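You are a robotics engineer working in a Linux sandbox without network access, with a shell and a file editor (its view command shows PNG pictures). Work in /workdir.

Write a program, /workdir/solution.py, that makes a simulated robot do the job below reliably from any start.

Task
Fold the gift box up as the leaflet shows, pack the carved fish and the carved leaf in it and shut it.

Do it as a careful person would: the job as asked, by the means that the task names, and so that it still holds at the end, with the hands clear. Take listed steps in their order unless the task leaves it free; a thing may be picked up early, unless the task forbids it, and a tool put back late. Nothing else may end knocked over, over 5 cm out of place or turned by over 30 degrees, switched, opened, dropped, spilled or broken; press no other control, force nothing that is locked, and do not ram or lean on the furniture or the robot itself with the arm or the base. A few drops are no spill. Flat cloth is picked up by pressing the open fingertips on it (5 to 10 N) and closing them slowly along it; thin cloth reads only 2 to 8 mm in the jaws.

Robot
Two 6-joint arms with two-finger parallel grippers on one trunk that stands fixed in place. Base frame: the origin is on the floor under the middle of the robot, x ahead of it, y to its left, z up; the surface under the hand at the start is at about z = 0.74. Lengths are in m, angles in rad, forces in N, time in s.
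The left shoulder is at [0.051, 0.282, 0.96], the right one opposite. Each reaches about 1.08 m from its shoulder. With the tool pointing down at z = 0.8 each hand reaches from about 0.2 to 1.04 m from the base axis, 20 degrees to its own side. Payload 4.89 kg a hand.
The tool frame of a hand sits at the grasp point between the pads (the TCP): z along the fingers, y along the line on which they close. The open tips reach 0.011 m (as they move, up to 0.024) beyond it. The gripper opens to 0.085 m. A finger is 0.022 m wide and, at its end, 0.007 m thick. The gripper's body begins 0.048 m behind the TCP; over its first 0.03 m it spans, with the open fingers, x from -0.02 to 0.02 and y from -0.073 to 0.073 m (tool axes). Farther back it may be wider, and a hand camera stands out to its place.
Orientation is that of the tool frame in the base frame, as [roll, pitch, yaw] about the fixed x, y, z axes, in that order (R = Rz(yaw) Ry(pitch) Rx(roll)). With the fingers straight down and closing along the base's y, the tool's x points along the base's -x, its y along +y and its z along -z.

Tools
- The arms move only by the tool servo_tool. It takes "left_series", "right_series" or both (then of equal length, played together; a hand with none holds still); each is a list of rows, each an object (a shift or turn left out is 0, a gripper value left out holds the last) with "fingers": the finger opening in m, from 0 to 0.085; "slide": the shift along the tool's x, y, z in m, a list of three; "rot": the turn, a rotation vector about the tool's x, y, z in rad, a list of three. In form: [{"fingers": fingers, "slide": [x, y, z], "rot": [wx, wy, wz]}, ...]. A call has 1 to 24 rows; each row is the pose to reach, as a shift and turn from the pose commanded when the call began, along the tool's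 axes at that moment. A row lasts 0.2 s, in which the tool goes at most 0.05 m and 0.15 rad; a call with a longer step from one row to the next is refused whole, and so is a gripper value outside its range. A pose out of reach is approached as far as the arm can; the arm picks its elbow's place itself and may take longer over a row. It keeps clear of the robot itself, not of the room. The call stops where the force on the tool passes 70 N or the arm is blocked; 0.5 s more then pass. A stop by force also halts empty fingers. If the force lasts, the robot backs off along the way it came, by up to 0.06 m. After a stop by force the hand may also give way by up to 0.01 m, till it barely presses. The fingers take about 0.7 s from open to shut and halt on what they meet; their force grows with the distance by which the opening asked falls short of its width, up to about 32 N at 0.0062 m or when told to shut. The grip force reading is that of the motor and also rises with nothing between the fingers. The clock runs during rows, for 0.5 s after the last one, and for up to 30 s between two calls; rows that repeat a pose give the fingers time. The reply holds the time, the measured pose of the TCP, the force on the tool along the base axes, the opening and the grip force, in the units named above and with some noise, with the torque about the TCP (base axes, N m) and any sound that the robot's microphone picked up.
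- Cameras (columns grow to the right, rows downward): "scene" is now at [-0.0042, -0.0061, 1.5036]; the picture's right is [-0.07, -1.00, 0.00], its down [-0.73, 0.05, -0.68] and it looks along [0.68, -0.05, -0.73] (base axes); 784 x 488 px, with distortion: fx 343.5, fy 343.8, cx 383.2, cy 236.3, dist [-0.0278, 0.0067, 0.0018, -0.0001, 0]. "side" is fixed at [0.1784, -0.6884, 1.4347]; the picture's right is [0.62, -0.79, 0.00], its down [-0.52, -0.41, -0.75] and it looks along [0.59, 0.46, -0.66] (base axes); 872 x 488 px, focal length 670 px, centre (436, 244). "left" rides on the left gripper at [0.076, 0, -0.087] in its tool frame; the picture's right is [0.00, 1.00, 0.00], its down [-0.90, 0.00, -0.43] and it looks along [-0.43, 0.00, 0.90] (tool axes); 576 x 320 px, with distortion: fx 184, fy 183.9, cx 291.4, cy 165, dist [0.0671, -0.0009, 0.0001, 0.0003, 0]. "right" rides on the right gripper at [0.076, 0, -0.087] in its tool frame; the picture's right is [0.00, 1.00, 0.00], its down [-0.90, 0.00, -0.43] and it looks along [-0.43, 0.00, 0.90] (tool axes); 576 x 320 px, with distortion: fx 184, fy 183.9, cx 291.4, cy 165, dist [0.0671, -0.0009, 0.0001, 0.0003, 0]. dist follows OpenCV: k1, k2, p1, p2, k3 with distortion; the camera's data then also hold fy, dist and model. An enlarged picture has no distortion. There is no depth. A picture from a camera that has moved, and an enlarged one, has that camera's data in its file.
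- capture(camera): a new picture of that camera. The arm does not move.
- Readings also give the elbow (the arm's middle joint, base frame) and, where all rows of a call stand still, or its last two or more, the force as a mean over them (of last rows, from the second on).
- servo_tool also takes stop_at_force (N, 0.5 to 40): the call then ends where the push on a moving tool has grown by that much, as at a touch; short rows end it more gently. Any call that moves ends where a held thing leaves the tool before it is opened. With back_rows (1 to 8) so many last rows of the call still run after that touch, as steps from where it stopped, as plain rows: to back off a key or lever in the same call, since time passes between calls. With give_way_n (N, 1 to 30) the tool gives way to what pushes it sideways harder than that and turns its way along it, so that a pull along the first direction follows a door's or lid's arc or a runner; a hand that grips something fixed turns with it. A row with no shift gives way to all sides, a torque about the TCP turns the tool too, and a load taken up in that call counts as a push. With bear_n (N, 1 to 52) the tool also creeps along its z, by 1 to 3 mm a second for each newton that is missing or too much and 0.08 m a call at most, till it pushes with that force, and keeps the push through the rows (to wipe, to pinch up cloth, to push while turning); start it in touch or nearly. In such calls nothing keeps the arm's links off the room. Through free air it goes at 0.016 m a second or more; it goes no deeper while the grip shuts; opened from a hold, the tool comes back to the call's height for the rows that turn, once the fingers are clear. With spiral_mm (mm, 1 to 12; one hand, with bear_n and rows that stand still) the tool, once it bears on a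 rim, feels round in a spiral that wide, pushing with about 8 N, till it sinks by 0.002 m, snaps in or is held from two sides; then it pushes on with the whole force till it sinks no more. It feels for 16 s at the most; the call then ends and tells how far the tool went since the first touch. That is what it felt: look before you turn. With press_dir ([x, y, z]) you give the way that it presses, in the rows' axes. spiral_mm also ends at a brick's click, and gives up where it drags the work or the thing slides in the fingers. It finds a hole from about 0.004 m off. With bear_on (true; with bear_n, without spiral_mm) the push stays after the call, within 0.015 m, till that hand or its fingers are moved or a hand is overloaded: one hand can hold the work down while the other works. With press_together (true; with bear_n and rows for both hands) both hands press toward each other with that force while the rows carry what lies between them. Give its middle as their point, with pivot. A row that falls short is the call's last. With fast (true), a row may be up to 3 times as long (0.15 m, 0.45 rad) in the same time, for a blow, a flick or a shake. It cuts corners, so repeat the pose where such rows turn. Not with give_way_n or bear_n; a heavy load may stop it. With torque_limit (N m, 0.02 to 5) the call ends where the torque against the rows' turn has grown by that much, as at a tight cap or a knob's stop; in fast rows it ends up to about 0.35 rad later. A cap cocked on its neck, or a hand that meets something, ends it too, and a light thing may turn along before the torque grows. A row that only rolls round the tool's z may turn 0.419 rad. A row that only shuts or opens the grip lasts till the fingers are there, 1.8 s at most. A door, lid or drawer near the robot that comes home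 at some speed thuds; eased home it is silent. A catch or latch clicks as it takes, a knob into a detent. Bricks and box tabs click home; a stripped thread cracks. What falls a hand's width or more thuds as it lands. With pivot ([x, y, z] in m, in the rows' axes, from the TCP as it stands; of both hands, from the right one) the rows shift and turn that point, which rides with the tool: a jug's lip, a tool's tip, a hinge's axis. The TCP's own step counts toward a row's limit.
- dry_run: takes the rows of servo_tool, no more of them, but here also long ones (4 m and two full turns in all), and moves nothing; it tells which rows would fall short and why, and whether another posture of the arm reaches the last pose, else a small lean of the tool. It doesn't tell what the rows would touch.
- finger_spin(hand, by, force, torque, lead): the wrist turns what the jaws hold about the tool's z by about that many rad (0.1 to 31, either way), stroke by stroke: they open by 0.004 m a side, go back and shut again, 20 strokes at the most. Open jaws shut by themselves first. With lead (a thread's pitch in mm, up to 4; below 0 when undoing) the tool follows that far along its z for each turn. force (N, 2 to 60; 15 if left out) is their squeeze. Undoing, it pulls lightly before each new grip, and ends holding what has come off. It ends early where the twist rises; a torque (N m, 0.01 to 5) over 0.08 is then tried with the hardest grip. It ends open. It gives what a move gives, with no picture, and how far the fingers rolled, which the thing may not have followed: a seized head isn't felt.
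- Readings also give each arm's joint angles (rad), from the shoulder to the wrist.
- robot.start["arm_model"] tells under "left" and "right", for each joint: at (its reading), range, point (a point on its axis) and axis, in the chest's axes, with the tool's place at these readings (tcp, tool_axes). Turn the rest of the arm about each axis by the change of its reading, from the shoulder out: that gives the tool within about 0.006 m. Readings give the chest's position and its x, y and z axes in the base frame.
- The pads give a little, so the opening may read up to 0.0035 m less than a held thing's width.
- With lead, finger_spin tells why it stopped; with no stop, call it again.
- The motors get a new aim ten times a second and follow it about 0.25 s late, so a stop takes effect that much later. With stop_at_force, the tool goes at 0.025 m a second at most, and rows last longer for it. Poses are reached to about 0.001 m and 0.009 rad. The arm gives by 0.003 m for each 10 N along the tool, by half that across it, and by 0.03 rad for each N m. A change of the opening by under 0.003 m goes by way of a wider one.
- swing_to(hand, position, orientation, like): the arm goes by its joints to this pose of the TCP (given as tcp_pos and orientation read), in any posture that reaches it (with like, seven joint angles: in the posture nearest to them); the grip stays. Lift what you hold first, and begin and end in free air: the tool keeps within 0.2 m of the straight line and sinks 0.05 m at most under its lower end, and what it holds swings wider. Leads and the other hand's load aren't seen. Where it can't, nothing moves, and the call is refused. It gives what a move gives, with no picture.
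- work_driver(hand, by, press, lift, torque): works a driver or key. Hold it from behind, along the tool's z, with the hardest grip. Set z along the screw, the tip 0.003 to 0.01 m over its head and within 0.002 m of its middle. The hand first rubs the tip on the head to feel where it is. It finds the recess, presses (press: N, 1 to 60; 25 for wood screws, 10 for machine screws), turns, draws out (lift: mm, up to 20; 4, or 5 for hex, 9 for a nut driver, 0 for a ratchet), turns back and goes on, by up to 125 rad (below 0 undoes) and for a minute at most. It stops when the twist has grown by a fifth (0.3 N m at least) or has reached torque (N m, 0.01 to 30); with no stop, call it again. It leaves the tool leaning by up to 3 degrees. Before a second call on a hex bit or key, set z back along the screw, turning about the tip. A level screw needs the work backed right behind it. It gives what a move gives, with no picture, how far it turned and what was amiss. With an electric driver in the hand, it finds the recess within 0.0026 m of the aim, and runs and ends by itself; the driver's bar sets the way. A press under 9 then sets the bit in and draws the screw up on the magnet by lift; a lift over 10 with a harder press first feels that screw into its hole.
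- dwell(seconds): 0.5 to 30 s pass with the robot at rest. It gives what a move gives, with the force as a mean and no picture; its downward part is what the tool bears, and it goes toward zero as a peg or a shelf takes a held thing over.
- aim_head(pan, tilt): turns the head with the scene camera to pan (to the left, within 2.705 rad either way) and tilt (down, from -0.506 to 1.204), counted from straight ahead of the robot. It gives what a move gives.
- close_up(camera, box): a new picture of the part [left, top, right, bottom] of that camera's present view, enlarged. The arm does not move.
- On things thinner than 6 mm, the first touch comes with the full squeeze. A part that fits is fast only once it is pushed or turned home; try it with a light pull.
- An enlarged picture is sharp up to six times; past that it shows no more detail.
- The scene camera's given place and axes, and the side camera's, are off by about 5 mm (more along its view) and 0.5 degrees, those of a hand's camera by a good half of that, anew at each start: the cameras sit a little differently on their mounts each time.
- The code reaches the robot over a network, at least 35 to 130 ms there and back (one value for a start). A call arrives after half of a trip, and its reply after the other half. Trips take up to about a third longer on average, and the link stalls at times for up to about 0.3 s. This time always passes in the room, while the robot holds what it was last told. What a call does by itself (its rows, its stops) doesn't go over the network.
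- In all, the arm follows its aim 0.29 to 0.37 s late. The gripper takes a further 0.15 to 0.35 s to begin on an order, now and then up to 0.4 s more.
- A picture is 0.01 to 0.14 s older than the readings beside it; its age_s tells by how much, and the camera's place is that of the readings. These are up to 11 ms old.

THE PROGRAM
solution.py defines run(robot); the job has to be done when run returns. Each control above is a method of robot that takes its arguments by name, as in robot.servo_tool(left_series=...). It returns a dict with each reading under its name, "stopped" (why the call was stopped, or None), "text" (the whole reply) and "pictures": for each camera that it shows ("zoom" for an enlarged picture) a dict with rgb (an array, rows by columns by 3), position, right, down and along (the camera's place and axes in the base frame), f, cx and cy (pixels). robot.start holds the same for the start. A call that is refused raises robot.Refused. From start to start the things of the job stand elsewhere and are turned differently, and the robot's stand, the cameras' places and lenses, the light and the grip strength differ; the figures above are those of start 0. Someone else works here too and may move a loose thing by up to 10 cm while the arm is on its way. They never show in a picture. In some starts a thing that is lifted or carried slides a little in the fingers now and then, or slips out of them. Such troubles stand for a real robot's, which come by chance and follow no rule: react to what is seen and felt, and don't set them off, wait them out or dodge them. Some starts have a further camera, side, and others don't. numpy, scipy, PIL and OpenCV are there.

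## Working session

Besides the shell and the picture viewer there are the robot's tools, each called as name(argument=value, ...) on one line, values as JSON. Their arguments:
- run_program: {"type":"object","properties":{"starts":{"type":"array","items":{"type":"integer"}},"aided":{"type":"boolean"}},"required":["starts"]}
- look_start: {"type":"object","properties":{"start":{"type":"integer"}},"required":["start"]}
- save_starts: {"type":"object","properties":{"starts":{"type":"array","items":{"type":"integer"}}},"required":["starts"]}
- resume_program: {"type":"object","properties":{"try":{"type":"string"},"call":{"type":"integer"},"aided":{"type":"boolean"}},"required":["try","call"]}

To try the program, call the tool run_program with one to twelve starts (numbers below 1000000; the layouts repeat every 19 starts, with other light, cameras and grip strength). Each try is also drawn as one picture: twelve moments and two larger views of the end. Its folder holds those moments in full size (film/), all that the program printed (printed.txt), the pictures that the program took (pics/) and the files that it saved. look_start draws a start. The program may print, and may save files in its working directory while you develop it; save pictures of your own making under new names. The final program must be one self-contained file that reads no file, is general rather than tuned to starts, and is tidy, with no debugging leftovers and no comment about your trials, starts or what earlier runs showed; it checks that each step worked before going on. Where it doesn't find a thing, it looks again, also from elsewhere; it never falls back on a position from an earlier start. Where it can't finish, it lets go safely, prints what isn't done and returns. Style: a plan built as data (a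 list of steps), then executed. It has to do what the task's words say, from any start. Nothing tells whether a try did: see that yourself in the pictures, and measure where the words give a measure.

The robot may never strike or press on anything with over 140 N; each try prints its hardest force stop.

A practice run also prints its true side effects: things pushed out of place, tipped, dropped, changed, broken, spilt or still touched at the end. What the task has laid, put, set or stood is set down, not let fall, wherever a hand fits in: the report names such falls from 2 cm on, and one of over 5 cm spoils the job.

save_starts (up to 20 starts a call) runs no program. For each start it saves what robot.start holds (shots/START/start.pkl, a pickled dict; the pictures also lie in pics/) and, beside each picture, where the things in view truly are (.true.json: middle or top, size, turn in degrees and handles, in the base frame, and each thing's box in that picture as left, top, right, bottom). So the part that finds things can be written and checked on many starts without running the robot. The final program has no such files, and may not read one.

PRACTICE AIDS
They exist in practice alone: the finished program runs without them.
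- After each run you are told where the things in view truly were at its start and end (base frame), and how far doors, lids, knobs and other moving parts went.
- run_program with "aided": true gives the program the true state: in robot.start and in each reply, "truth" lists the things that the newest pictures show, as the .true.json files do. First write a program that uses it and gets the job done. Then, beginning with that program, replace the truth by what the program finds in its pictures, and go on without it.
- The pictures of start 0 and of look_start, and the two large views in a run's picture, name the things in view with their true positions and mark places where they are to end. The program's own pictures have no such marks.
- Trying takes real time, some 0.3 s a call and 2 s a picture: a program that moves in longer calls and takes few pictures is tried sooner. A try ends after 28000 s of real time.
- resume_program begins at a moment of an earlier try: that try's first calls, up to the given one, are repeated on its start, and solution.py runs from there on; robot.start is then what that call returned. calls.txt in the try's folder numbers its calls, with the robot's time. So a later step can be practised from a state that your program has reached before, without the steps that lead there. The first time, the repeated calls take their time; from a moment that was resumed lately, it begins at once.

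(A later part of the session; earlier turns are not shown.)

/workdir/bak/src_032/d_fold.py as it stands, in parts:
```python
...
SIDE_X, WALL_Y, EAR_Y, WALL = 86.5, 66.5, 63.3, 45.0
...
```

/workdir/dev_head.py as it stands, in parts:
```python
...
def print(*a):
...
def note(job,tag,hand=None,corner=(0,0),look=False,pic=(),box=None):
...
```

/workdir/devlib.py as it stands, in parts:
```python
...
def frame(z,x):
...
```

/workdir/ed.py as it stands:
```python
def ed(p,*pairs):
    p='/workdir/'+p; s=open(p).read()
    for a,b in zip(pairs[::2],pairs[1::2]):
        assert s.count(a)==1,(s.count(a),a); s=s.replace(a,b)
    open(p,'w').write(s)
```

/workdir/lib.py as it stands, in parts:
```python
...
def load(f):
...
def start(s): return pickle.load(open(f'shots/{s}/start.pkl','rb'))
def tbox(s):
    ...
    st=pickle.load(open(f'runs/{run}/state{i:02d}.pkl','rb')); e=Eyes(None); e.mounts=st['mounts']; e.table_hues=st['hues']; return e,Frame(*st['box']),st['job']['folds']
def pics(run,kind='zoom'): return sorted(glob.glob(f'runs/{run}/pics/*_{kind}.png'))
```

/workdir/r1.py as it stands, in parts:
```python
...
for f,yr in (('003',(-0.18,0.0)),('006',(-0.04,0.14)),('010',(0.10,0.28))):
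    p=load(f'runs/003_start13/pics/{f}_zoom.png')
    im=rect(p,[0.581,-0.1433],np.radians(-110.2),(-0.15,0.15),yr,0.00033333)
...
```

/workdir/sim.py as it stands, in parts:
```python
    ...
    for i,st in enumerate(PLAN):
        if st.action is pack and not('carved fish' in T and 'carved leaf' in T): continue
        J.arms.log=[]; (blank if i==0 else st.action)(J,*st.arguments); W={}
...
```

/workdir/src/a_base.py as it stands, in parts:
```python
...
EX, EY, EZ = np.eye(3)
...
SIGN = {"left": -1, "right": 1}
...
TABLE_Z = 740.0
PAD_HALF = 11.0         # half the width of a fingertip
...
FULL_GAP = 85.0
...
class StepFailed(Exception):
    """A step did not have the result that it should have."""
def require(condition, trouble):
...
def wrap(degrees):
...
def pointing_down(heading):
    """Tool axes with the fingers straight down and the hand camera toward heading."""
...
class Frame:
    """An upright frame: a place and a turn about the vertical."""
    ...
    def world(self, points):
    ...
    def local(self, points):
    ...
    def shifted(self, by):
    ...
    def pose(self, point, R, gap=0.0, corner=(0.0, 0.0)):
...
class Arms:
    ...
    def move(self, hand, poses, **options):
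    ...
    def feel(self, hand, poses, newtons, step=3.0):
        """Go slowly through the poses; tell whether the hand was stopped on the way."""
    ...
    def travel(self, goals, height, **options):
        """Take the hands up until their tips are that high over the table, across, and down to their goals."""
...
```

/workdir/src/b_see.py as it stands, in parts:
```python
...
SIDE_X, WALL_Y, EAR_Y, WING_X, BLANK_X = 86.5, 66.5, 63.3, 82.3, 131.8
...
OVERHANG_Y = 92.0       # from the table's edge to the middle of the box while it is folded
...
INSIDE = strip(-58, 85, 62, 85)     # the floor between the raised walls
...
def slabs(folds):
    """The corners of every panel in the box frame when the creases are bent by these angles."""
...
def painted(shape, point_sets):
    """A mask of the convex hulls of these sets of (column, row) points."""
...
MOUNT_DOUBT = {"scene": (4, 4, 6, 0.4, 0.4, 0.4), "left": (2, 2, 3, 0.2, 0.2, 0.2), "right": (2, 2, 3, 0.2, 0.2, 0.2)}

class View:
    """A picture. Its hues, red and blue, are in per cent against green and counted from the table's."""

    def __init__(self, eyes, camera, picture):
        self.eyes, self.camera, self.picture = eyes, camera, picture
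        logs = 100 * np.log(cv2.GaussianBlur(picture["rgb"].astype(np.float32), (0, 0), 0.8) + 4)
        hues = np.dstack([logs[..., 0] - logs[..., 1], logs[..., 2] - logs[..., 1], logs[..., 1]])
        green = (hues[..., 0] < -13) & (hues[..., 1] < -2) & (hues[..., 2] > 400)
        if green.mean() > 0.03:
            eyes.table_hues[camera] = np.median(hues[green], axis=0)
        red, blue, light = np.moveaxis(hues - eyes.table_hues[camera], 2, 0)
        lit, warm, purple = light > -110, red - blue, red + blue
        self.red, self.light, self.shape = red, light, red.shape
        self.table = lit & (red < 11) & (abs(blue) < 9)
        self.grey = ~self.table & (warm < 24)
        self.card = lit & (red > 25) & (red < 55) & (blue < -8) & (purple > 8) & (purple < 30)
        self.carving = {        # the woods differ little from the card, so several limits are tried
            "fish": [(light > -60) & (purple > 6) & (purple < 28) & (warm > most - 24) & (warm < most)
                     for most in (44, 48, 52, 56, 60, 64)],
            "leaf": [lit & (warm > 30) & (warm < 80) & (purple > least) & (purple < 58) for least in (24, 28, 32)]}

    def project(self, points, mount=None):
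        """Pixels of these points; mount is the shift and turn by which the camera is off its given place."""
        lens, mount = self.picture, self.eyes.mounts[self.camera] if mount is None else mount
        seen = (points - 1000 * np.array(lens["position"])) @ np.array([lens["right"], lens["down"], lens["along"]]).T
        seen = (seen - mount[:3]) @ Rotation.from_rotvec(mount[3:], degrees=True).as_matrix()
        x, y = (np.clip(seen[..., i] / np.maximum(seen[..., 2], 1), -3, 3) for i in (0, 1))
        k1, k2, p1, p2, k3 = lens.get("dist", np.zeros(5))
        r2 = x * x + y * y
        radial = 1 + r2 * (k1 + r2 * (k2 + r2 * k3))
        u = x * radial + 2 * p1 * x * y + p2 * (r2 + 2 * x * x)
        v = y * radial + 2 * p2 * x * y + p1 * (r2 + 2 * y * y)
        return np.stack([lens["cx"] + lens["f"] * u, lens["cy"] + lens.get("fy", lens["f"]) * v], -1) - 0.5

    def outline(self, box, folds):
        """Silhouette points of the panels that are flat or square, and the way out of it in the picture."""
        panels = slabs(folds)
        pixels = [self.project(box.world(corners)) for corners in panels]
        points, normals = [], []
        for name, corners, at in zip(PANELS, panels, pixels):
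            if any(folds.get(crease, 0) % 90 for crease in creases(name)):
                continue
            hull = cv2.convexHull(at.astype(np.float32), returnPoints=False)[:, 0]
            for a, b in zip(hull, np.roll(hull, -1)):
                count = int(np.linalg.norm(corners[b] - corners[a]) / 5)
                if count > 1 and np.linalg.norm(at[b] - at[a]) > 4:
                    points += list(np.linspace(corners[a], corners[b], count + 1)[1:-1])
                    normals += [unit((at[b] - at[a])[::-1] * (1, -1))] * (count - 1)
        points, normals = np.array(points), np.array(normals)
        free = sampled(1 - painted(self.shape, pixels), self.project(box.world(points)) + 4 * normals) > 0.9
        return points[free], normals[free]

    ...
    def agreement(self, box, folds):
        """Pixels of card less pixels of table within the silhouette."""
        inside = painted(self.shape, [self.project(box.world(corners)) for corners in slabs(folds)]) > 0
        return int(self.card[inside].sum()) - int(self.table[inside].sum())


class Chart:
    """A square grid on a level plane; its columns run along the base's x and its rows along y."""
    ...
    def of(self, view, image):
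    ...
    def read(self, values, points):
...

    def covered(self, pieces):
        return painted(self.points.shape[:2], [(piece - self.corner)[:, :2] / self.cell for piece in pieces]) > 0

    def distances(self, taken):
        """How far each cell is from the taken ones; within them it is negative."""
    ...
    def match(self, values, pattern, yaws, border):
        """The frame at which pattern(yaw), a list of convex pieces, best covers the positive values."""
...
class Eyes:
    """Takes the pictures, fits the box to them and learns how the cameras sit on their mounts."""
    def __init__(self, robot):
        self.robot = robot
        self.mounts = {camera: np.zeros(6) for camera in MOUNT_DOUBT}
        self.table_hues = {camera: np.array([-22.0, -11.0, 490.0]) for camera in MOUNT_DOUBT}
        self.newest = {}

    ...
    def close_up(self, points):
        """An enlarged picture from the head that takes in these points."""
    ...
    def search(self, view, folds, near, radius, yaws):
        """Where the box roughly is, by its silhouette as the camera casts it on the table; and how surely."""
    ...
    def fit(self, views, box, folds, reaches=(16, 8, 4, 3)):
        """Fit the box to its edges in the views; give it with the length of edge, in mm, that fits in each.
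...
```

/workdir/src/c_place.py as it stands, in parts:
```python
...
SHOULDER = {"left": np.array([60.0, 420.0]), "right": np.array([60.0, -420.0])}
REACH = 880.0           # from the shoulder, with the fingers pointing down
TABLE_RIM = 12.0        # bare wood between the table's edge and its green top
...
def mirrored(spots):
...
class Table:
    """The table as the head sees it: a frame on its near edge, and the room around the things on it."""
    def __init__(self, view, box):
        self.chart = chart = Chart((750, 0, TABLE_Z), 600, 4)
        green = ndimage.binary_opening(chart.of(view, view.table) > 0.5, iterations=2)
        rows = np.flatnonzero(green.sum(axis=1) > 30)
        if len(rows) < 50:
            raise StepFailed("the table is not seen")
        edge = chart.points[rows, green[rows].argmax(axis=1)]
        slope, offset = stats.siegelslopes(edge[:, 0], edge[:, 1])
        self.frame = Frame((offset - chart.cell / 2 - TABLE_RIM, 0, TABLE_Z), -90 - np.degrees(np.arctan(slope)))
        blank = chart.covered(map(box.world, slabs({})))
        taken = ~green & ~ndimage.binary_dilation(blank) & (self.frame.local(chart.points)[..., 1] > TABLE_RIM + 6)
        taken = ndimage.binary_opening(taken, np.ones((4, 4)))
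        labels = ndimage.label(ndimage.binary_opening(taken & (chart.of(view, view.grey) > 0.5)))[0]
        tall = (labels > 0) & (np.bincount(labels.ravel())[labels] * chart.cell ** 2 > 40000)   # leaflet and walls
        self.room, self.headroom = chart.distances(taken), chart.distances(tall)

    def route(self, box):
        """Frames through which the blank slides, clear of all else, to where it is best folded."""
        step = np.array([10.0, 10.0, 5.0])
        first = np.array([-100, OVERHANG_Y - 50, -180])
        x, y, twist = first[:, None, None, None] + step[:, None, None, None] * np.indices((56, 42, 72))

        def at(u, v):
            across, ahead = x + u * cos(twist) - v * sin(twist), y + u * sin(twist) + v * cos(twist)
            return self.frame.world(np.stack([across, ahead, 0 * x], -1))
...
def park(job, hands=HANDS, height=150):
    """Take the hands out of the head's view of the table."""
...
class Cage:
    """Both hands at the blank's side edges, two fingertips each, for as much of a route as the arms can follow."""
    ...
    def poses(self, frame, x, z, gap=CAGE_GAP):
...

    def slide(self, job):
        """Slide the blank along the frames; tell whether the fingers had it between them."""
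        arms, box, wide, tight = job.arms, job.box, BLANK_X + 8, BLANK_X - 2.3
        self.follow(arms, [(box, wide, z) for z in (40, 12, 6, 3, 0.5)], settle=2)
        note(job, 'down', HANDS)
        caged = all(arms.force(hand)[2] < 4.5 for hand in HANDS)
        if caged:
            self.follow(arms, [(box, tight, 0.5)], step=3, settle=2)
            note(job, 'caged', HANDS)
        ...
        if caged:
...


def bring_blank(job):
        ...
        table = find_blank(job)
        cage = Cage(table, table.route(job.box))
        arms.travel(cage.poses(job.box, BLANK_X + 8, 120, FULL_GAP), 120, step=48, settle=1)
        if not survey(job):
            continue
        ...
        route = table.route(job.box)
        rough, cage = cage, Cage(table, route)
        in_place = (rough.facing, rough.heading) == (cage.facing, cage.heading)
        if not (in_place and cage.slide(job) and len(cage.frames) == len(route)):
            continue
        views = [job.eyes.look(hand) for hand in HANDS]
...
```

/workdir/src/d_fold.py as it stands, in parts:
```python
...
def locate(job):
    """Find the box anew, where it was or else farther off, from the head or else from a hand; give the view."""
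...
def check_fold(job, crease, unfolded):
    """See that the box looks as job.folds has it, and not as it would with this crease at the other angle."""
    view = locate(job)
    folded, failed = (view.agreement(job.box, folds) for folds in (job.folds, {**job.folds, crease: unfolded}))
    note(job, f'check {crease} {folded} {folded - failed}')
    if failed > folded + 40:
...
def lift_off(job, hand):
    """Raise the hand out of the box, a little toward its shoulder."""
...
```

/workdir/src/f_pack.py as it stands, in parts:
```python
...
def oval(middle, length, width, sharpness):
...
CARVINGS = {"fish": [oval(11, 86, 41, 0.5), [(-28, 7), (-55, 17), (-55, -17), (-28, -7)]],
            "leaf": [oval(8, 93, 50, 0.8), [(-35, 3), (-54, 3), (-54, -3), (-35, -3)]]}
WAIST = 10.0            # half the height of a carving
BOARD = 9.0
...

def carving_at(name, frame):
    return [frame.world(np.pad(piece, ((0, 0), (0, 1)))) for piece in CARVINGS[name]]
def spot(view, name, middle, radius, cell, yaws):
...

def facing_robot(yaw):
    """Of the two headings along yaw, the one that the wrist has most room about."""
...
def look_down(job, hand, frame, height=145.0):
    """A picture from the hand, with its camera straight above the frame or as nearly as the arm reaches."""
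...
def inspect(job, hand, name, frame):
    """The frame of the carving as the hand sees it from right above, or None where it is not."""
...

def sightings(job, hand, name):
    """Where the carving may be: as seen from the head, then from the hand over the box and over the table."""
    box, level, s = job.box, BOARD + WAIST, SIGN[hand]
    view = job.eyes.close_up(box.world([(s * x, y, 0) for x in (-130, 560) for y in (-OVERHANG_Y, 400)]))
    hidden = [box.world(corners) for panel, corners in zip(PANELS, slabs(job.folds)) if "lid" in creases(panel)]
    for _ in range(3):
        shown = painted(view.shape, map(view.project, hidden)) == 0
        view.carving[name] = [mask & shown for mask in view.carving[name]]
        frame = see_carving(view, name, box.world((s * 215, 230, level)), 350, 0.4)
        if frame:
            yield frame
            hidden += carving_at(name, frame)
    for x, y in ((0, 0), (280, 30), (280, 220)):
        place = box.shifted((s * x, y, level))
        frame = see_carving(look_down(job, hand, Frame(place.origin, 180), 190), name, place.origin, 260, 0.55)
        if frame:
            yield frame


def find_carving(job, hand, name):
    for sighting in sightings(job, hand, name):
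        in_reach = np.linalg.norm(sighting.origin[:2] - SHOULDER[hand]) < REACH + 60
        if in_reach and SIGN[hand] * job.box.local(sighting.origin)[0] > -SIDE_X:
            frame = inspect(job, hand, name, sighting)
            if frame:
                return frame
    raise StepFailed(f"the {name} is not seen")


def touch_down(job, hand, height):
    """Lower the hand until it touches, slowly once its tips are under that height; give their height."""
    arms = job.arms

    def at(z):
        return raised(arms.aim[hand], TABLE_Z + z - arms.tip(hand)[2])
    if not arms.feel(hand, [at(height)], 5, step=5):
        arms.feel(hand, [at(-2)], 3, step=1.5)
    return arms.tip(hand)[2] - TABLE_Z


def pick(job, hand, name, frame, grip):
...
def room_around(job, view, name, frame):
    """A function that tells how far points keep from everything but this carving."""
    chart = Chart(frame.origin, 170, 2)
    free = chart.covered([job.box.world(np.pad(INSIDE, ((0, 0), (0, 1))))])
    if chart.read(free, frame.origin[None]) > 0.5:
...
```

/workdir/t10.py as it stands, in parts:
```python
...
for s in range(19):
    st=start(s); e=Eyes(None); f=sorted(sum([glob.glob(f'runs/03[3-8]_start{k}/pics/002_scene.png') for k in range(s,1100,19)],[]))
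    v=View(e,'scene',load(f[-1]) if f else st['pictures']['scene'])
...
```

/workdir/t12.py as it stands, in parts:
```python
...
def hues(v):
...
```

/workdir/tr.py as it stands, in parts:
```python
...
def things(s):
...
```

save_starts(starts=[3018,3019,3020,3021,3022,3023,3024,3025,3026,3027,3028,3029,3030,3031,3032,3033,3034,3035,3036,3037])

```text
shots/3018: start.pkl, pics/000_scene.true.json, pics/000_right.true.json, pics/000_left.true.json, pics/000_side.true.json
shots/3019: start.pkl, pics/000_scene.true.json, pics/000_right.true.json, pics/000_left.true.json, pics/000_side.true.json
shots/3020: start.pkl, pics/000_scene.true.json, pics/000_right.true.json, pics/000_left.true.json, pics/000_side.true.json
shots/3021: start.pkl, pics/000_scene.true.json, pics/000_right.true.json, pics/000_left.true.json, pics/000_side.true.json
shots/3022: start.pkl, pics/000_scene.true.json, pics/000_right.true.json, pics/000_left.true.json, pics/000_side.true.json
shots/3023: start.pkl, pics/000_scene.true.json, pics/000_right.true.json, pics/000_left.true.json, pics/000_side.true.json
shots/3024: start.pkl, pics/000_scene.true.json, pics/000_right.true.json, pics/000_left.true.json, pics/000_side.true.json
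shots/3025: start.pkl, pics/000_scene.true.json, pics/000_right.true.json, pics/000_left.true.json, pics/000_side.true.json
shots/3026: start.pkl, pics/000_scene.true.json, pics/000_right.true.json, pics/000_left.true.json, pics/000_side.true.json
shots/3027: start.pkl, pics/000_scene.true.json, pics/000_right.true.json, pics/000_left.true.json, pics/000_side.true.json
shots/3028: start.pkl, pics/000_scene.true.json, pics/000_right.true.json, pics/000_left.true.json, pics/000_side.true.json
shots/3029: start.pkl, pics/000_scene.true.json, pics/000_right.true.json, pics/000_left.true.json, pics/000_side.true.json
shots/3030: start.pkl, pics/000_scene.true.json, pics/000_right.true.json, pics/000_left.true.json, pics/000_side.true.json
shots/3031: start.pkl, pics/000_scene.true.json, pics/000_right.true.json, pics/000_left.true.json, pics/000_side.true.json
shots/3032: start.pkl, pics/000_scene.true.json, pics/000_right.true.json, pics/000_left.true.json, pics/000_side.true.json
shots/3033: start.pkl, pics/000_scene.true.json, pics/000_right.true.json, pics/000_left.true.json, pics/000_side.true.json
shots/3034: start.pkl, pics/000_scene.true.json, pics/000_right.true.json, pics/000_left.true.json, pics/000_side.true.json
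shots/3035: start.pkl, pics/000_scene.true.json, pics/000_right.true.json, pics/000_left.true.json, pics/000_side.true.json
shots/3036: start.pkl, pics/000_scene.true.json, pics/000_right.true.json, pics/000_left.true.json, pics/000_side.true.json
shots/3037: start.pkl, pics/000_scene.true.json, pics/000_right.true.json, pics/000_left.true.json, pics/000_side.true.json
```

save_starts(starts=[3038,3039,3040,3041,3042,3043,3044,3045,3046,3047,3048,3049,3050,3051,3052,3053,3054,3055,3056,3057])

```text
shots/3038: start.pkl, pics/000_scene.true.json, pics/000_right.true.json, pics/000_left.true.json, pics/000_side.true.json
shots/3039: start.pkl, pics/000_scene.true.json, pics/000_right.true.json, pics/000_left.true.json, pics/000_side.true.json
shots/3040: start.pkl, pics/000_scene.true.json, pics/000_right.true.json, pics/000_left.true.json, pics/000_side.true.json
shots/3041: start.pkl, pics/000_scene.true.json, pics/000_right.true.json, pics/000_left.true.json, pics/000_side.true.json
shots/3042: start.pkl, pics/000_scene.true.json, pics/000_right.true.json, pics/000_left.true.json, pics/000_side.true.json
shots/3043: start.pkl, pics/000_scene.true.json, pics/000_right.true.json, pics/000_left.true.json, pics/000_side.true.json
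shots/3044: start.pkl, pics/000_scene.true.json, pics/000_right.true.json, pics/000_left.true.json, pics/000_side.true.json
shots/3045: start.pkl, pics/000_scene.true.json, pics/000_right.true.json, pics/000_left.true.json, pics/000_side.true.json
shots/3046: start.pkl, pics/000_scene.true.json, pics/000_right.true.json, pics/000_left.true.json, pics/000_side.true.json
shots/3047: start.pkl, pics/000_scene.true.json, pics/000_right.true.json, pics/000_left.true.json, pics/000_side.true.json
shots/3048: start.pkl, pics/000_scene.true.json, pics/000_right.true.json, pics/000_left.true.json, pics/000_side.true.json
shots/3049: start.pkl, pics/000_scene.true.json, pics/000_right.true.json, pics/000_left.true.json, pics/000_side.true.json
shots/3050: start.pkl, pics/000_scene.true.json, pics/000_right.true.json, pics/000_left.true.json, pics/000_side.true.json
shots/3051: start.pkl, pics/000_scene.true.json, pics/000_right.true.json, pics/000_left.true.json, pics/000_side.true.json
shots/3052: start.pkl, pics/000_scene.true.json, pics/000_right.true.json, pics/000_left.true.json, pics/000_side.true.json
shots/3053: start.pkl, pics/000_scene.true.json, pics/000_right.true.json, pics/000_left.true.json, pics/000_side.true.json
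shots/3054: start.pkl, pics/000_scene.true.json, pics/000_right.true.json, pics/000_left.true.json, pics/000_side.true.json
shots/3055: start.pkl, pics/000_scene.true.json, pics/000_right.true.json, pics/000_left.true.json, pics/000_side.true.json
shots/3056: start.pkl, pics/000_scene.true.json, pics/000_right.true.json, pics/000_left.true.json, pics/000_side.true.json
shots/3057: start.pkl, pics/000_scene.true.json, pics/000_right.true.json, pics/000_left.true.json, pics/000_side.true.json
```

```bash
cd /workdir && cat > /tmp/e.py <<'EOF'
import sys; sys.path.insert(0,'/workdir')
from ed import ed
ed('src/b_see.py',
'''        green = (hues[..., 0] < -13) & (hues[..., 1] < -2) & (hues[..., 2] > 400)
''','''        red, blue, light = np.moveaxis(hues - TABLE_HUES, 2, 0)
        green = (abs(red + blue) < 14) & (abs(red - blue - 3) < 30) & (light > -90)
''',
'''{camera: np.array([-22.0, -11.0, 490.0]) for camera in MOUNT_DOUBT}''','''dict.fromkeys(MOUNT_DOUBT, TABLE_HUES)''',
'''

class View:
''','''TABLE_HUES = np.array([-22.0, -11.0, 490.0])        # of the green top in white light


class View:
''')
EOF
python3 /tmp/e.py; sed -n 70,78p src/b_see.py; python3 t13.py; cat > t14.py <<'EOF'
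from lib import *
from multiprocessing import Pool
def one(s):
    st=start(s); e=Eyes(None); V={c:View(e,c,st['pictures'][c]) for c in('scene','left','right')}; v=V['scene']
    sure,box=e.search(v,{},np.array([720,-100,TABLE_Z]),500,range(0,360,5)); box=e.fit([v],box,{},(6,3,2))[0]
    t=Table(v,box); T=things(s); tb=tbox(s)
    sc=[]
    for n in('fish','leaf'):
        c=1000*np.array(T['carved '+n]['centre']); y=T['carved '+n]['yaw']; sc.append(spot(V['left'],n,c,90,1.2,[y-2,y,y+2])[0])
    return (s%19,s,sure,np.linalg.norm(tb.local(box.origin)),t.frame.origin[0]-1000*T['duster']['centre'][0],t.frame.yaw,100*v.table.mean(),*sc,*e.table_hues['scene'][:2],*e.table_hues['left'][:2])
S=sorted(int(d[6:]) for d in glob.glob('shots/*'))
with Pool(4) as p: R=np.array(sorted(p.map(one,S)))
np.set_printoptions(precision=2); print('L s sure err edge yaw table% fish leaf hues'); print(np.percentile(R,(0,5,50,95,100),axis=0))
print(R[(R[:,2]<0.68)|(R[:,3]>20)|(abs(R[:,4]+155)>18)|(abs(R[:,5]+90)>1.5)|(R[:,7]<0.7)|(R[:,8]<0.7)])
EOF
python3 t14.py
```

```text
class View:
    """A picture. Its hues, red and blue, are in per cent against green and counted from the table's."""

    def __init__(self, eyes, camera, picture):
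        self.eyes, self.camera, self.picture = eyes, camera, picture
        logs = 100 * np.log(cv2.GaussianBlur(picture["rgb"].astype(np.float32), (0, 0), 0.8) + 4)
        hues = np.dstack([logs[..., 0] - logs[..., 1], logs[..., 2] - logs[..., 1], logs[..., 1]])
        red, blue, light = np.moveaxis(hues - TABLE_HUES, 2, 0)
        green = (abs(red + blue) < 14) & (abs(red - blue - 3) < 30) & (light > -90)
scene 121
[[-47.9 -22.8 -10.8   0.3   9. ]
 [-39.4 -35.8 -32.7 -28.6 -24. ]
 [447.7 461.  477.8 493.7 517.5]
 [  7.1   7.6  11.2  17.5  19.6]
 [-35.  -28.1 -21.8 -16.6 -10.7]] [ 7.4  2.5 11.3  3.   3.7]
[28, 1008, 3028, 3021, 3052, 2014] [3031, 3041, 36, 3004]
left 121
[[-24.3 -20.5 -11.3   1.2  15. ]
 [-42.6 -37.1 -32.  -27.4 -24.7]
 [465.5 471.4 487.2 507.6 522.4]
 [ 14.9  18.1  24.2  34.4  41.2]
 [-28.  -26.7 -21.6 -16.1  -5.9]] [ 6.8  3.  11.6  4.9  3.6]
[3015, 7, 3006, 3045, 2014, 3020] [5, 60, 36, 3009]
right 121
[[-26.6 -19.6 -10.2   1.8   7.7]
 [-39.  -36.8 -31.9 -27.9 -25. ]
 [457.7 462.2 481.2 504.3 507.8]
 [ 20.7  26.4  36.8  51.5  59.6]
 [-27.8 -26.4 -21.1 -15.7 -11.7]] [ 6.6  2.8 12.6  8.   3.4]
[1026, 3051, 5, 3056, 3045, 3020] [9, 3021, 3020, 3004]multiprocessing.pool.RemoteTraceback: 
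"""
Traceback (most recent call last):
  File "/workdir/t14.py", line 10, in one
    return (s%19,s,sure,np.linalg.norm(tb.local(box.origin)),t.frame.origin[0]-1000*T['duster']['centre'][0],t.frame.yaw,100*v.table.mean(),*sc,*e.table_hues['scene'][:2],*e.table_hues['left'][:2])
                                                                                    ~^^^^^^^^^^
KeyError: 'duster'
"""

The above exception was the direct cause of the following exception:

Traceback (most recent call last):
  File "/workdir/t14.py", line 12, in <module>
    with Pool(4) as p: R=np.array(sorted(p.map(one,S)))
                                         ~~~~~^^^^^^^
KeyError: 'duster'
```

```bash
cd /workdir && sed -i "s/t.frame.origin\[0\]-1000\*T\['duster'\]\['centre'\]\[0\]/(t.frame.origin[0]-431+25)%50-25-155/" t14.py && python3 t14.py; python3 mont.py /tmp/a.png 3 500 runs/037_start28/pics/000_scene.png shots/3020/pics/000_left.png shots/3031/pics/000_scene.png
```

```text
L s sure err edge yaw table% fish leaf hues
[[   0.      0.      0.85    1.43 -166.    -91.08    6.09   -0.01   -0.02  -29.29  -21.04  -28.    -21.65]
 [   0.      3.9     0.86    3.83 -166.    -90.74    7.26    0.37    0.53  -27.64  -16.38  -26.74  -17.06]
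 [   9.   3018.      0.89    8.46 -154.68  -90.     10.01    0.87    0.88  -21.7   -11.74  -20.97  -11.81]
 [  17.1  3053.1     0.94   18.26 -142.    -89.59   13.74    0.91    0.93  -15.81   -5.32  -14.88   -4.64]
 [  18.   3057.      0.95   22.83 -138.    -89.34   15.83    0.92    0.94  -10.7    -4.37   -6.01   -1.62]]
[[   4.      4.      0.94   10.1  -150.    -90.     12.01    0.38    0.72  -22.94   -8.46  -16.24  -12.13]
 [   5.   3007.      0.88    3.94 -154.    -90.      9.68    0.68    0.09  -29.11   -6.4   -20.76   -8.98]
 [   5.   3026.      0.89    6.89 -158.68  -91.02    8.37    0.83    0.54  -17.54  -15.83  -18.01  -18.98]
 [   5.   3045.      0.88    5.57 -162.    -90.     10.57    0.5     0.46  -13.92  -14.36  -11.99  -14.53]
 [   6.   3027.      0.91   22.83 -138.    -90.      8.05    0.7     0.93  -19.95  -13.88  -20.12  -12.01]
 [   7.   3009.      0.87   10.13 -161.53  -90.46   12.88   -0.01    0.88  -22.77  -13.58  -18.99  -11.8 ]
 [   7.   3028.      0.87   11.85 -146.    -90.     15.83    0.92   -0.02  -28.67   -4.55  -26.65   -4.52]
 [   8.   3048.      0.94   12.01 -158.96  -90.7    12.17    0.67    0.76  -21.15  -12.83  -19.49  -15.23]
 [  11.   3032.      0.9     8.46 -156.    -90.      7.3     0.66    0.88  -20.36  -16.06  -19.72  -12.69]
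 [  13.     13.      0.88    2.23 -154.45  -90.74   11.72    0.7     0.92  -20.51  -14.78  -20.6   -13.47]
 [  13.   3034.      0.87    9.08 -162.    -90.     13.82    0.19    0.91  -20.38  -14.29  -20.    -13.07]
 [  15.     15.      0.91    8.29 -150.    -90.     12.85    0.67    0.64  -24.85  -11.41  -23.72  -11.25]
 [  15.   3036.      0.9     9.09 -158.    -90.      8.16    0.66    0.68  -15.67  -15.58  -17.03  -12.58]
 [  16.   3037.      0.87    3.96 -154.    -90.     10.23    0.21    0.9   -21.14  -10.27  -16.99   -8.96]
 [  16.   3056.      0.87    8.3  -162.    -90.      7.78    0.47    0.9   -17.32  -13.98  -14.32  -15.07]
 [  17.     17.      0.85    1.9  -154.    -90.      8.32    0.87    0.41  -26.12   -8.76  -28.     -7.38]
 [  18.   3020.      0.89    5.94 -152.03  -89.72    7.91    0.01    0.89  -16.65  -13.92   -6.01  -20.67]]
```

View /tmp/a.png

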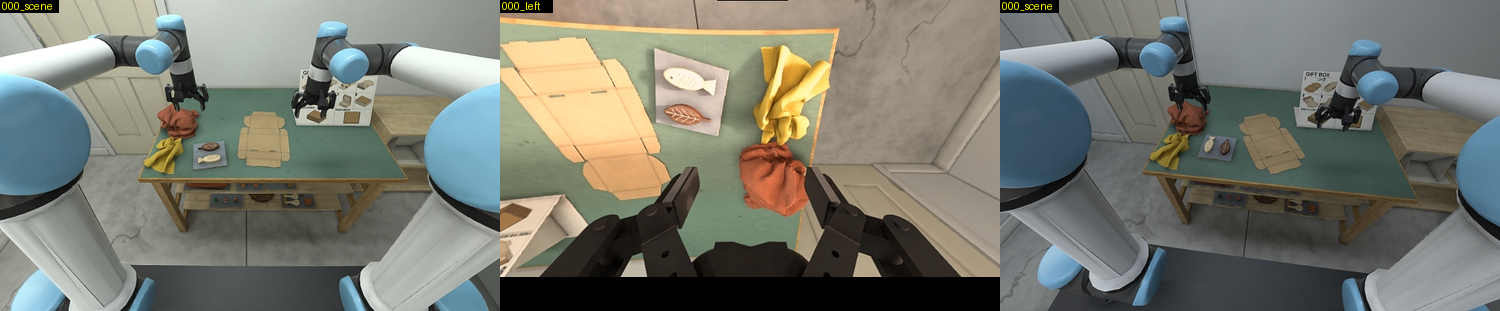

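```bash
cd /workdir && cat > t15.py <<'EOF'
from lib import *
o=[]
for s in (4,3007,3026,3045,3027,3009,3028,3048,3032,3034,15,3036,3037,3056,17,3020):
    st=start(s); v=View(Eyes(None),'left',st['pictures']['left']); T=things(s)
    c=v.project(500*(np.array([T['carved fish']['centre']])+T['carved leaf']['centre']))[0]
    f=lambda im:cv2.resize(cv2.getRectSubPix(im,(100,100),tuple(map(float,c))),None,fx=2,fy=2)
    m=np.dstack([np.mean(v.carving['leaf'],0)*255,np.any(v.carving['fish'][:3],0)*255,v.card*120]).astype(np.uint8)
    a=f(v.picture['rgb'][:,:,::-1].copy()); cv2.putText(a,str(s),(3,14),0,.5,(0,0,255)); o.append(np.vstack([a,f(m)]))
    p=v.project(1000*np.array([T['carved fish']['centre']]))[0].astype(int); print(s,np.median(v.picture['rgb'][p[1]-3:p[1]+4,p[0]-3:p[0]+4],axis=(0,1)),end=' ')
cv2.imwrite('/tmp/a.png',np.vstack([np.hstack(o[:8]),np.hstack(o[8:])]))
EOF
python3 t15.py
```

```text
4 [255. 254. 217.] 3007 [255. 238. 199.] 3026 [220. 193. 142.] 3045 [255. 239. 193.] 3027 [255. 254. 217.] 3009 [255. 255. 248.] 3028 [227. 216. 187.] 3048 [255. 242. 191.] 3032 [255. 255. 223.] 3034 [255. 255. 245.] 15 [254. 251. 216.] 3036 [251. 236. 194.] 3037 [255. 255. 236.] 3056 [255. 240. 190.] 17 [202. 196. 162.] 3020 [255. 245. 222.] 
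```

View /tmp/a.png

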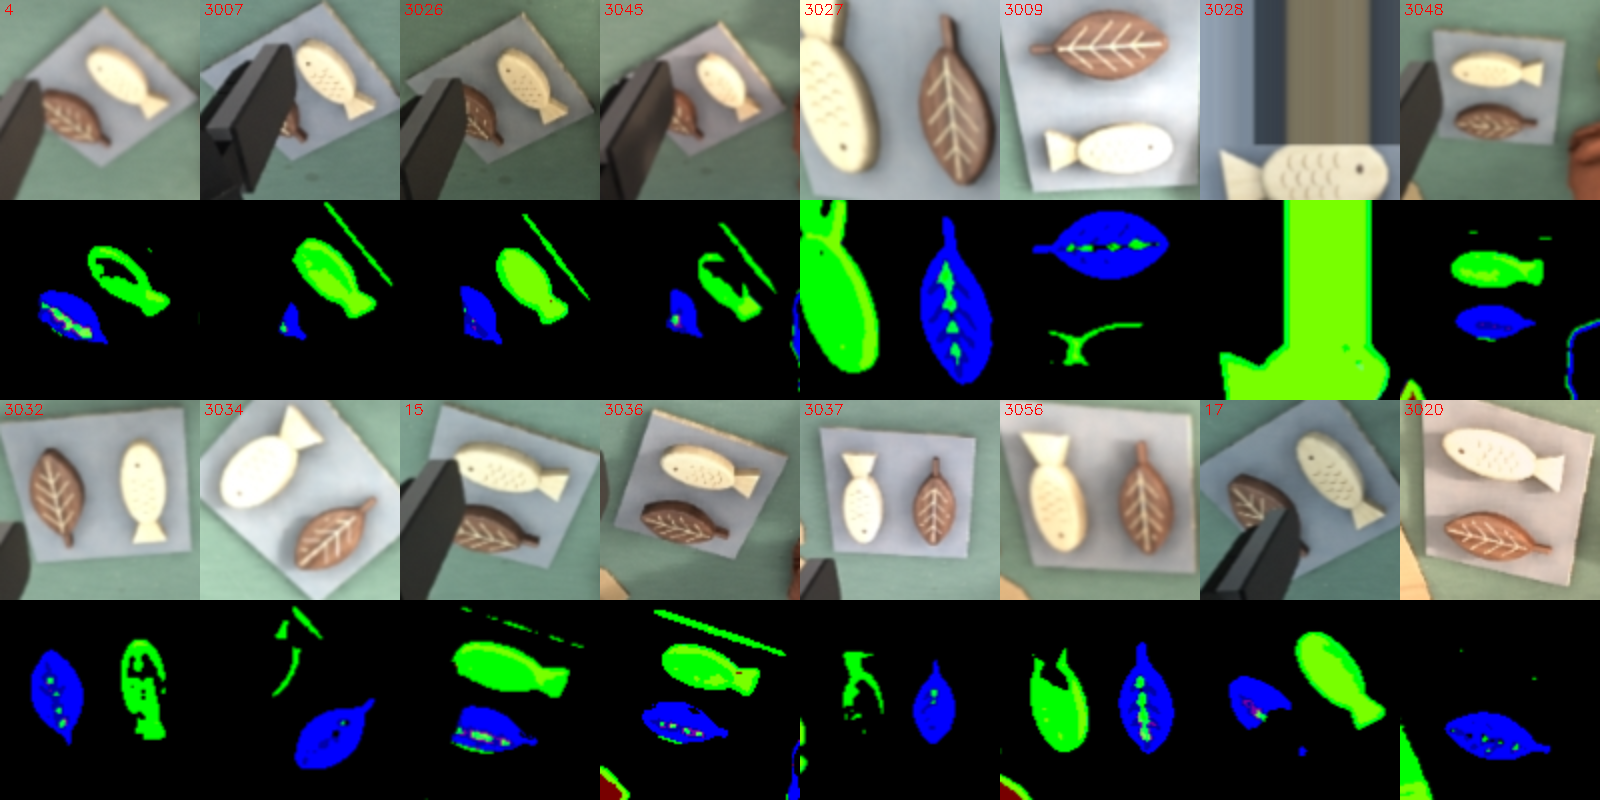

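```bash
cd /workdir && cat > /tmp/e.py <<'EOF'
import sys; sys.path.insert(0,'/workdir')
from ed import ed
s=open('/workdir/src/b_see.py').read()
a=s.index('        logs = 100 * np.log('); b=s.index('    def project(')
ed('src/b_see.py',s[a:b],'''        rgb = cv2.GaussianBlur(picture["rgb"].astype(np.float32), (0, 0), 0.8)
        logs = 100 * np.log(rgb + 4)
        hues = np.dstack([logs[..., 0] - logs[..., 1], logs[..., 2] - logs[..., 1], logs[..., 1]])
        red, blue, light = np.moveaxis(hues - TABLE_HUES, 2, 0)
        green = (abs(red + blue) < 14) & (abs(red - blue - 5) < 30) & (light > -90) & (rgb[..., 0] < 230)
        if green.mean() > 0.03:
            eyes.table_hues[camera] = np.median(hues[green], axis=0)
        red, blue, light = np.moveaxis(hues - eyes.table_hues[camera], 2, 0)
        clipped = rgb[..., 0] > 246
        red = np.where(clipped, np.maximum(red, 19 - blue), red)        # as card and pale wood would have it
        lit, warm, purple = light > -110, red - blue, red + blue
        self.red, self.light, self.shape = red, light, red.shape
        self.table = lit & ~clipped & (red < 11) & (abs(blue) < 9)
        self.grey = ~self.table & (warm < 24)
        self.card = lit & (red > 25) & (red < 55) & (blue < -8) & (purple > 8) & (purple < 30)
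        pale, glaring = (light > -60) & (purple > 6) & (purple < 28), clipped & (rgb[..., 1] > 228)
        self.carving = {        # the woods differ little from the card, so several limits are tried
            "fish": [(warm < most) & (glaring | pale & (warm > most - 24)) for most in (44, 48, 52, 56, 60, 64)],
            "leaf": [lit & (warm > 30) & (warm < 80) & (purple > least) & (purple < 58) for least in (24, 28, 32)]}

''',
'''    def outline(self, box, folds):''','''    def covered(self, pieces):
        return painted(self.shape, map(self.project, pieces)) > 0

    def outline(self, box, folds):''',
'''        inside = painted(self.shape, [self.project(box.world(corners)) for corners in slabs(folds)]) > 0
''','''        inside = self.covered(map(box.world, slabs(folds)))
''')
ed('src/c_place.py','''        blank = chart.covered(''','''        self.woodwork = [self.frame.world([(x + u, v, 0) for u in (0, 100) for v in (-200, TABLE_RIM + 6)])
                         for x in range(-700, 600, 100)]        # the rim and the shelves, coloured like card
        blank = chart.covered(''')
ed('src/d_fold.py','''    view = locate(job)
''','''    view = locate(job)
    view.card &= ~view.covered(job.table.woodwork)
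''')
EOF
python3 /tmp/e.py; python3 t15.py >/dev/null; cat > t16.py <<'EOF'
from lib import *
from multiprocessing import Pool
def one(s):
    st=start(s); e=Eyes(None); V=[View(e,c,st['pictures'][c]) for c in('scene','left','right')]; tb=tbox(s)
    box,L=e.fit(V,tb,{},(8,5,3,3)); fr=[]
    for v in V:
        ins=ndimage.binary_erosion(v.covered(map(box.world,slabs({}))),iterations=3)&(v.light>-40); fr.append(v.card[ins].mean() if ins.sum()>50 else 1)
    return (s,*tb.local(box.origin)[:2],*L,*fr,*[e.table_hues[c][2] for c in('scene','left','right')])
S=sorted(int(d[6:]) for d in glob.glob('shots/*'))
with Pool(4) as p: R=np.array(sorted(p.map(one,S)))
np.set_printoptions(precision=2); print(np.percentile(R,(0,5,50,95,100),axis=0))
print(R[(R[:,6:9].min(1)<0.9)|(R[:,9:].max(1)>507)])
EOF
python3 t16.py
```

```text
[[   0.     -4.9    -4.93  850.    285.    680.      0.99    0.95    0.96  447.57  465.58  457.71]
 [   3.9    -2.87   -3.51  887.5   508.    750.5     1.      0.97    0.97  458.65  471.45  461.98]
 [3018.     -0.37   -0.77 1115.    770.    975.      1.      1.      0.99  477.22  488.07  480.8 ]
 [3053.1     2.27    2.11 1145.   1067.   1050.      1.      1.      1.    492.34  507.04  502.11]
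 [3057.      4.3     3.58 1155.   1150.   1120.      1.      1.      1.    516.22  522.13  507.88]]
[[3004.     -0.89    0.7  1095.    790.   1010.      1.      1.      0.99  516.22  503.58  507.88]
 [3009.     -1.39   -0.35 1100.    660.    860.      1.      1.      1.    489.12  522.13  497.6 ]
 [3020.      2.55    0.35 1070.   1065.    930.      0.99    0.98    0.98  486.33  497.55  507.56]
 [3034.     -2.63   -1.   1045.    685.    690.      1.      1.      1.    487.3   509.43  505.65]
 [3037.      0.64    0.84 1085.    785.    910.      1.      0.99    1.    489.58  507.92  502.93]
 [3038.     -1.94   -0.43  910.    590.    885.      1.      1.      1.    496.05  508.31  501.15]]
```

View /tmp/a.png

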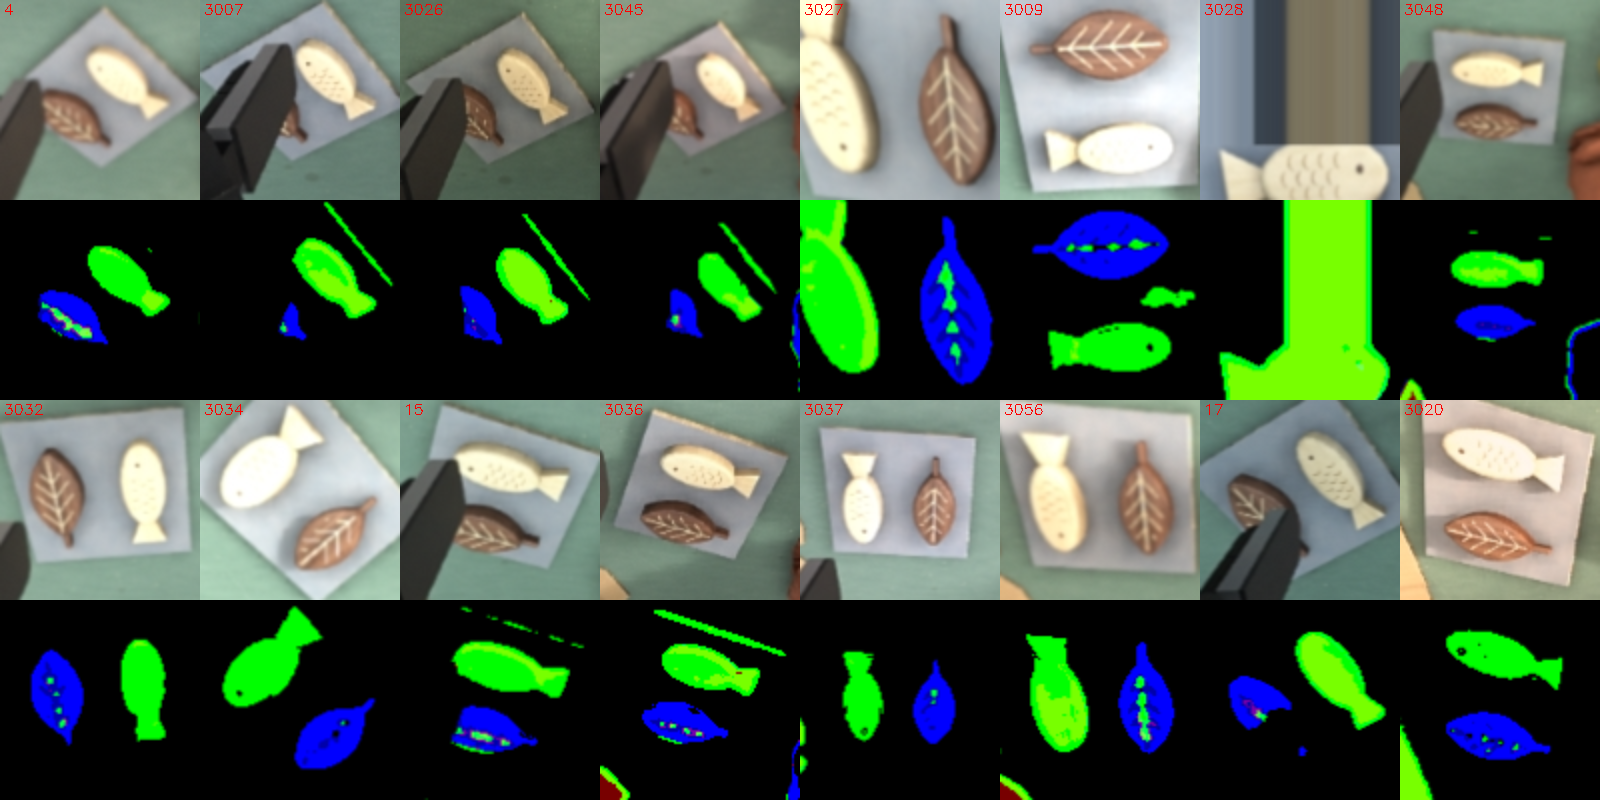

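```bash
cd /workdir && cat > /tmp/e.py <<'EOF'
import sys; sys.path.insert(0,'/workdir')
from ed import ed
s=open('/workdir/src/f_pack.py').read()
def part(a,b): return s[s.index(a):s.index(b)]
Q='"'*3
ed('src/f_pack.py',
'''WAIST = 10.0 ''','''ON_EDGE = [oval(0, 110, 20, 0.15)]      # either carving, where it has fallen so
WAIST = 10.0 ''',
part('def carving_at(','def facing_robot('),f'''def placed(shape, frame):
    return [frame.world(np.pad(piece, ((0, 0), (0, 1)))) for piece in shape]


def carving_at(name, frame):
    return placed(CARVINGS[name], frame)


def lookalikes(job):
    {Q}The box's raised panels and the table's woodwork, which may pass for a carving.{Q}
    return [*map(job.box.world, slabs(job.folds)[1:]), *job.table.woodwork]


def see_carving(view, name, middle, radius, sureness, hidden=(), shape=None):
    {Q}The frame of the carving on the level of middle, or None where it does not show so surely.{Q}
    masks = [mask & ~view.covered(hidden) for mask in view.carving[name]]

    def pattern(yaw):
        return placed(shape or CARVINGS[name], Frame((0, 0, 0), yaw))

    def spot(chart, yaws):
        shown = [2 * ndimage.grey_closing(chart.of(view, mask), int(4 / chart.cell) + 2) - 1 for mask in masks]
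        matches = [chart.match(values, pattern, yaws, int(np.ceil(8 / chart.cell))) for values in shown]
        return max(matches, key=lambda match: match[0])
    rough = spot(Chart(middle, radius, 4), range(0, 360, 10))[1]
    score, frame = spot(Chart(rough.origin, 90, 1.2), [rough.yaw + half + a for half in (0, 180) for a in range(-10, 11, 2)])
    note(None, f'see {{name}} {{score:.2f}} {{frame.origin}} {{wrap(frame.yaw):.0f}} {{"edge" if shape else ""}}')
    return frame if score > sureness else None


''',
part('def sightings(','def touch_down('),f'''def sightings(job, hand, name):
    {Q}Where the carving may be: as seen from the head, then from the hand over the box and over the table.{Q}
    box, level, s = job.box, BOARD + WAIST, SIGN[hand]
    view = job.eyes.close_up(box.world([(s * x, y, 0) for x in (-130, 560) for y in (-OVERHANG_Y, 400)]))
    hidden = lookalikes(job)
    for _ in range(3):
        frame = see_carving(view, name, box.world((s * 215, 230, level)), 350, 0.4, hidden)
        if frame:
            yield frame
            hidden += carving_at(name, frame)
    for x, y in ((0, 0), (280, 30), (280, 220)):
        place = box.shifted((s * x, y, level))
        view = look_down(job, hand, Frame(place.origin, 180), 190)
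        frame = see_carving(view, name, place.origin, 260, 0.45, lookalikes(job))
        if frame:
            yield frame


def lay_flat(job, hand, name, near):
    {Q}If the carving stands on its edge there, tip it over toward the side with more room and give its new frame.{Q}
    arms, view = job.arms, job.eyes.newest[hand]
    frame = see_carving(view, name, near.origin + WAIST * EZ, 120, 0.75, lookalikes(job), ON_EDGE)
    if frame is None:
        return None
    line, room = Frame((*frame.origin[:2], TABLE_Z), facing_robot(frame.yaw)), room_around(job, view, name, frame)
    s = max((-1, 1), key=lambda s: room(line.world([(u, s * v, 0) for u, v in mirrored([(PAD_HALF, -38), (30, 48)])])))

    def at(across, z):
        return line.pose((0, s * across, z), pointing_down(0))
    arms.move(hand, [at(-25, 100), at(-25, 66)], settle=2)
    require(not arms.feel(hand, [at(-25, 33)], 5, step=5), f"there is no room for a finger beside the {{name}}")
    arms.feel(hand, [at(-17, 33), at(3, 42), at(14, 42)], 8)
    note(job, 'tipped', hand)
    lift_off(job, hand)
    return inspect(job, hand, name, line.shifted((0, s * 30, BOARD + WAIST)))


def find_carving(job, hand, name):
    for sighting in sightings(job, hand, name):
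        in_reach = np.linalg.norm(sighting.origin[:2] - SHOULDER[hand]) < REACH + 60
        if in_reach and SIGN[hand] * job.box.local(sighting.origin)[0] > -SIDE_X:
            frame = inspect(job, hand, name, sighting) or lay_flat(job, hand, name, sighting)
            if frame:
                return frame
    raise StepFailed(f"the {{name}} is not seen")


''',
'chart.covered([job.box.world(np.pad(INSIDE, ((0, 0), (0, 1))))])','chart.covered(placed([INSIDE], job.box))')
ed('src/c_place.py',
'''        cage = Cage(table, table.route(job.box))
        arms.travel(cage.poses(job.box, BLANK_X + 8, 120, FULL_GAP), 120, step=48, settle=1)
''','''        rough = Cage(table, table.route(job.box))
        rough.hover(job)
''',
'''        rough, cage = cage, Cage(table, route)
        in_place = (rough.facing, rough.heading) == (cage.facing, cage.heading)
        if not (in_place and cage.slide(job) and len(cage.frames) == len(route)):
''','''        cage = Cage(table, route)
        if (cage.facing, cage.heading) != (rough.facing, rough.heading):
            park(job)
            cage.hover(job)
        if not cage.slide(job) or len(cage.frames) < len(route):
''',
'''    def slide(self, job):''','''    def hover(self, job):
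        job.arms.travel(self.poses(job.box, BLANK_X + 8, 120, FULL_GAP), 120, step=48, settle=1)

    def slide(self, job):''',
'''        self.woodwork = [self.frame.world([(x + u, v, 0) for u in (0, 100) for v in (-200, TABLE_RIM + 6)])
                         for x in range(-700, 600, 100)]        # the rim and the shelves, coloured like card
''','',
'''    def route(self, box):''',f'''    def woodwork(self):
        {Q}Pieces of the table's plane that show its rim and the shelves, which are coloured like card.{Q}
        return [self.frame.world([(x + u, v, 0) for u in (0, 100) for v in (-200, TABLE_RIM + 6)])
                for x in range(-700, 600, 100)]

    def route(self, box):''')
ed('src/f_pack.py','*job.table.woodwork]','*job.table.woodwork()]')
ed('src/d_fold.py','job.table.woodwork)','job.table.woodwork())')
EOF
python3 /tmp/e.py; sed -n 160,176p runs/051_start2029/calls.txt | tr '\n' ';'
cat > mkstate.py <<'EOF'
"""state for packing from a final-build run: mkstate.py RUN CALL ZOOMPIC"""
from lib import *
import sys
run,call,zp=sys.argv[1:]; P=f'runs/{run}/pics/'; e=Eyes(None)
v=View(e,'scene',load(P+'002_scene.png')); box=e.fit([v],e.search(v,{},np.array([720,-100,TABLE_Z]),500,range(0,360,5))[1],{},(6,3,2))[0]
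V=lambda fs:[View(e,f.split('_')[-1][:-4].replace('zoom','scene'),load(f)) for f in fs]; F=sorted(glob.glob(P+'*.png')); F=[f for f in F if f[len(P):][:3]>'002']
box=e.fit(V(F[:3]),box,{},(20,10,5,3,3))[0]; t=Table(v,box); home,L=e.fit(V(F[3:10]),t.route(box)[-1],{},(20,10,5,3,3)); print(L)
st=pickle.load(open('runs/050_start63/state13.pkl','rb')); box,L=e.fit(V([P+zp+'_zoom.png']),home,st['job']['folds'],(20,10,5,3)); print(L,box.origin,box.yaw)
st.update(n=int(call),box=(box.origin,box.yaw),home=(home.origin,home.yaw),table=(t.frame.origin,t.frame.yaw),mounts=e.mounts,hues=e.table_hues)
pickle.dump(st,open(f'runs/{run}/state13.pkl','wb'))
EOF
```

```text
160 327.2 s capture;161 330.6 s servo_tool;162 330.6 s capture;163 333.8 s servo_tool;164 333.9 s capture;165 337.8 s servo_tool;166 337.9 s capture;167 341.3 s servo_tool;168 341.3 s capture;169 343.9 s servo_tool;170 344.0 s capture;171 346.7 s servo_tool;172 346.8 s capture;173 350.1 s servo_tool;174 350.1 s capture;175 354.2 s servo_tool;176 354.2 s capture;
```

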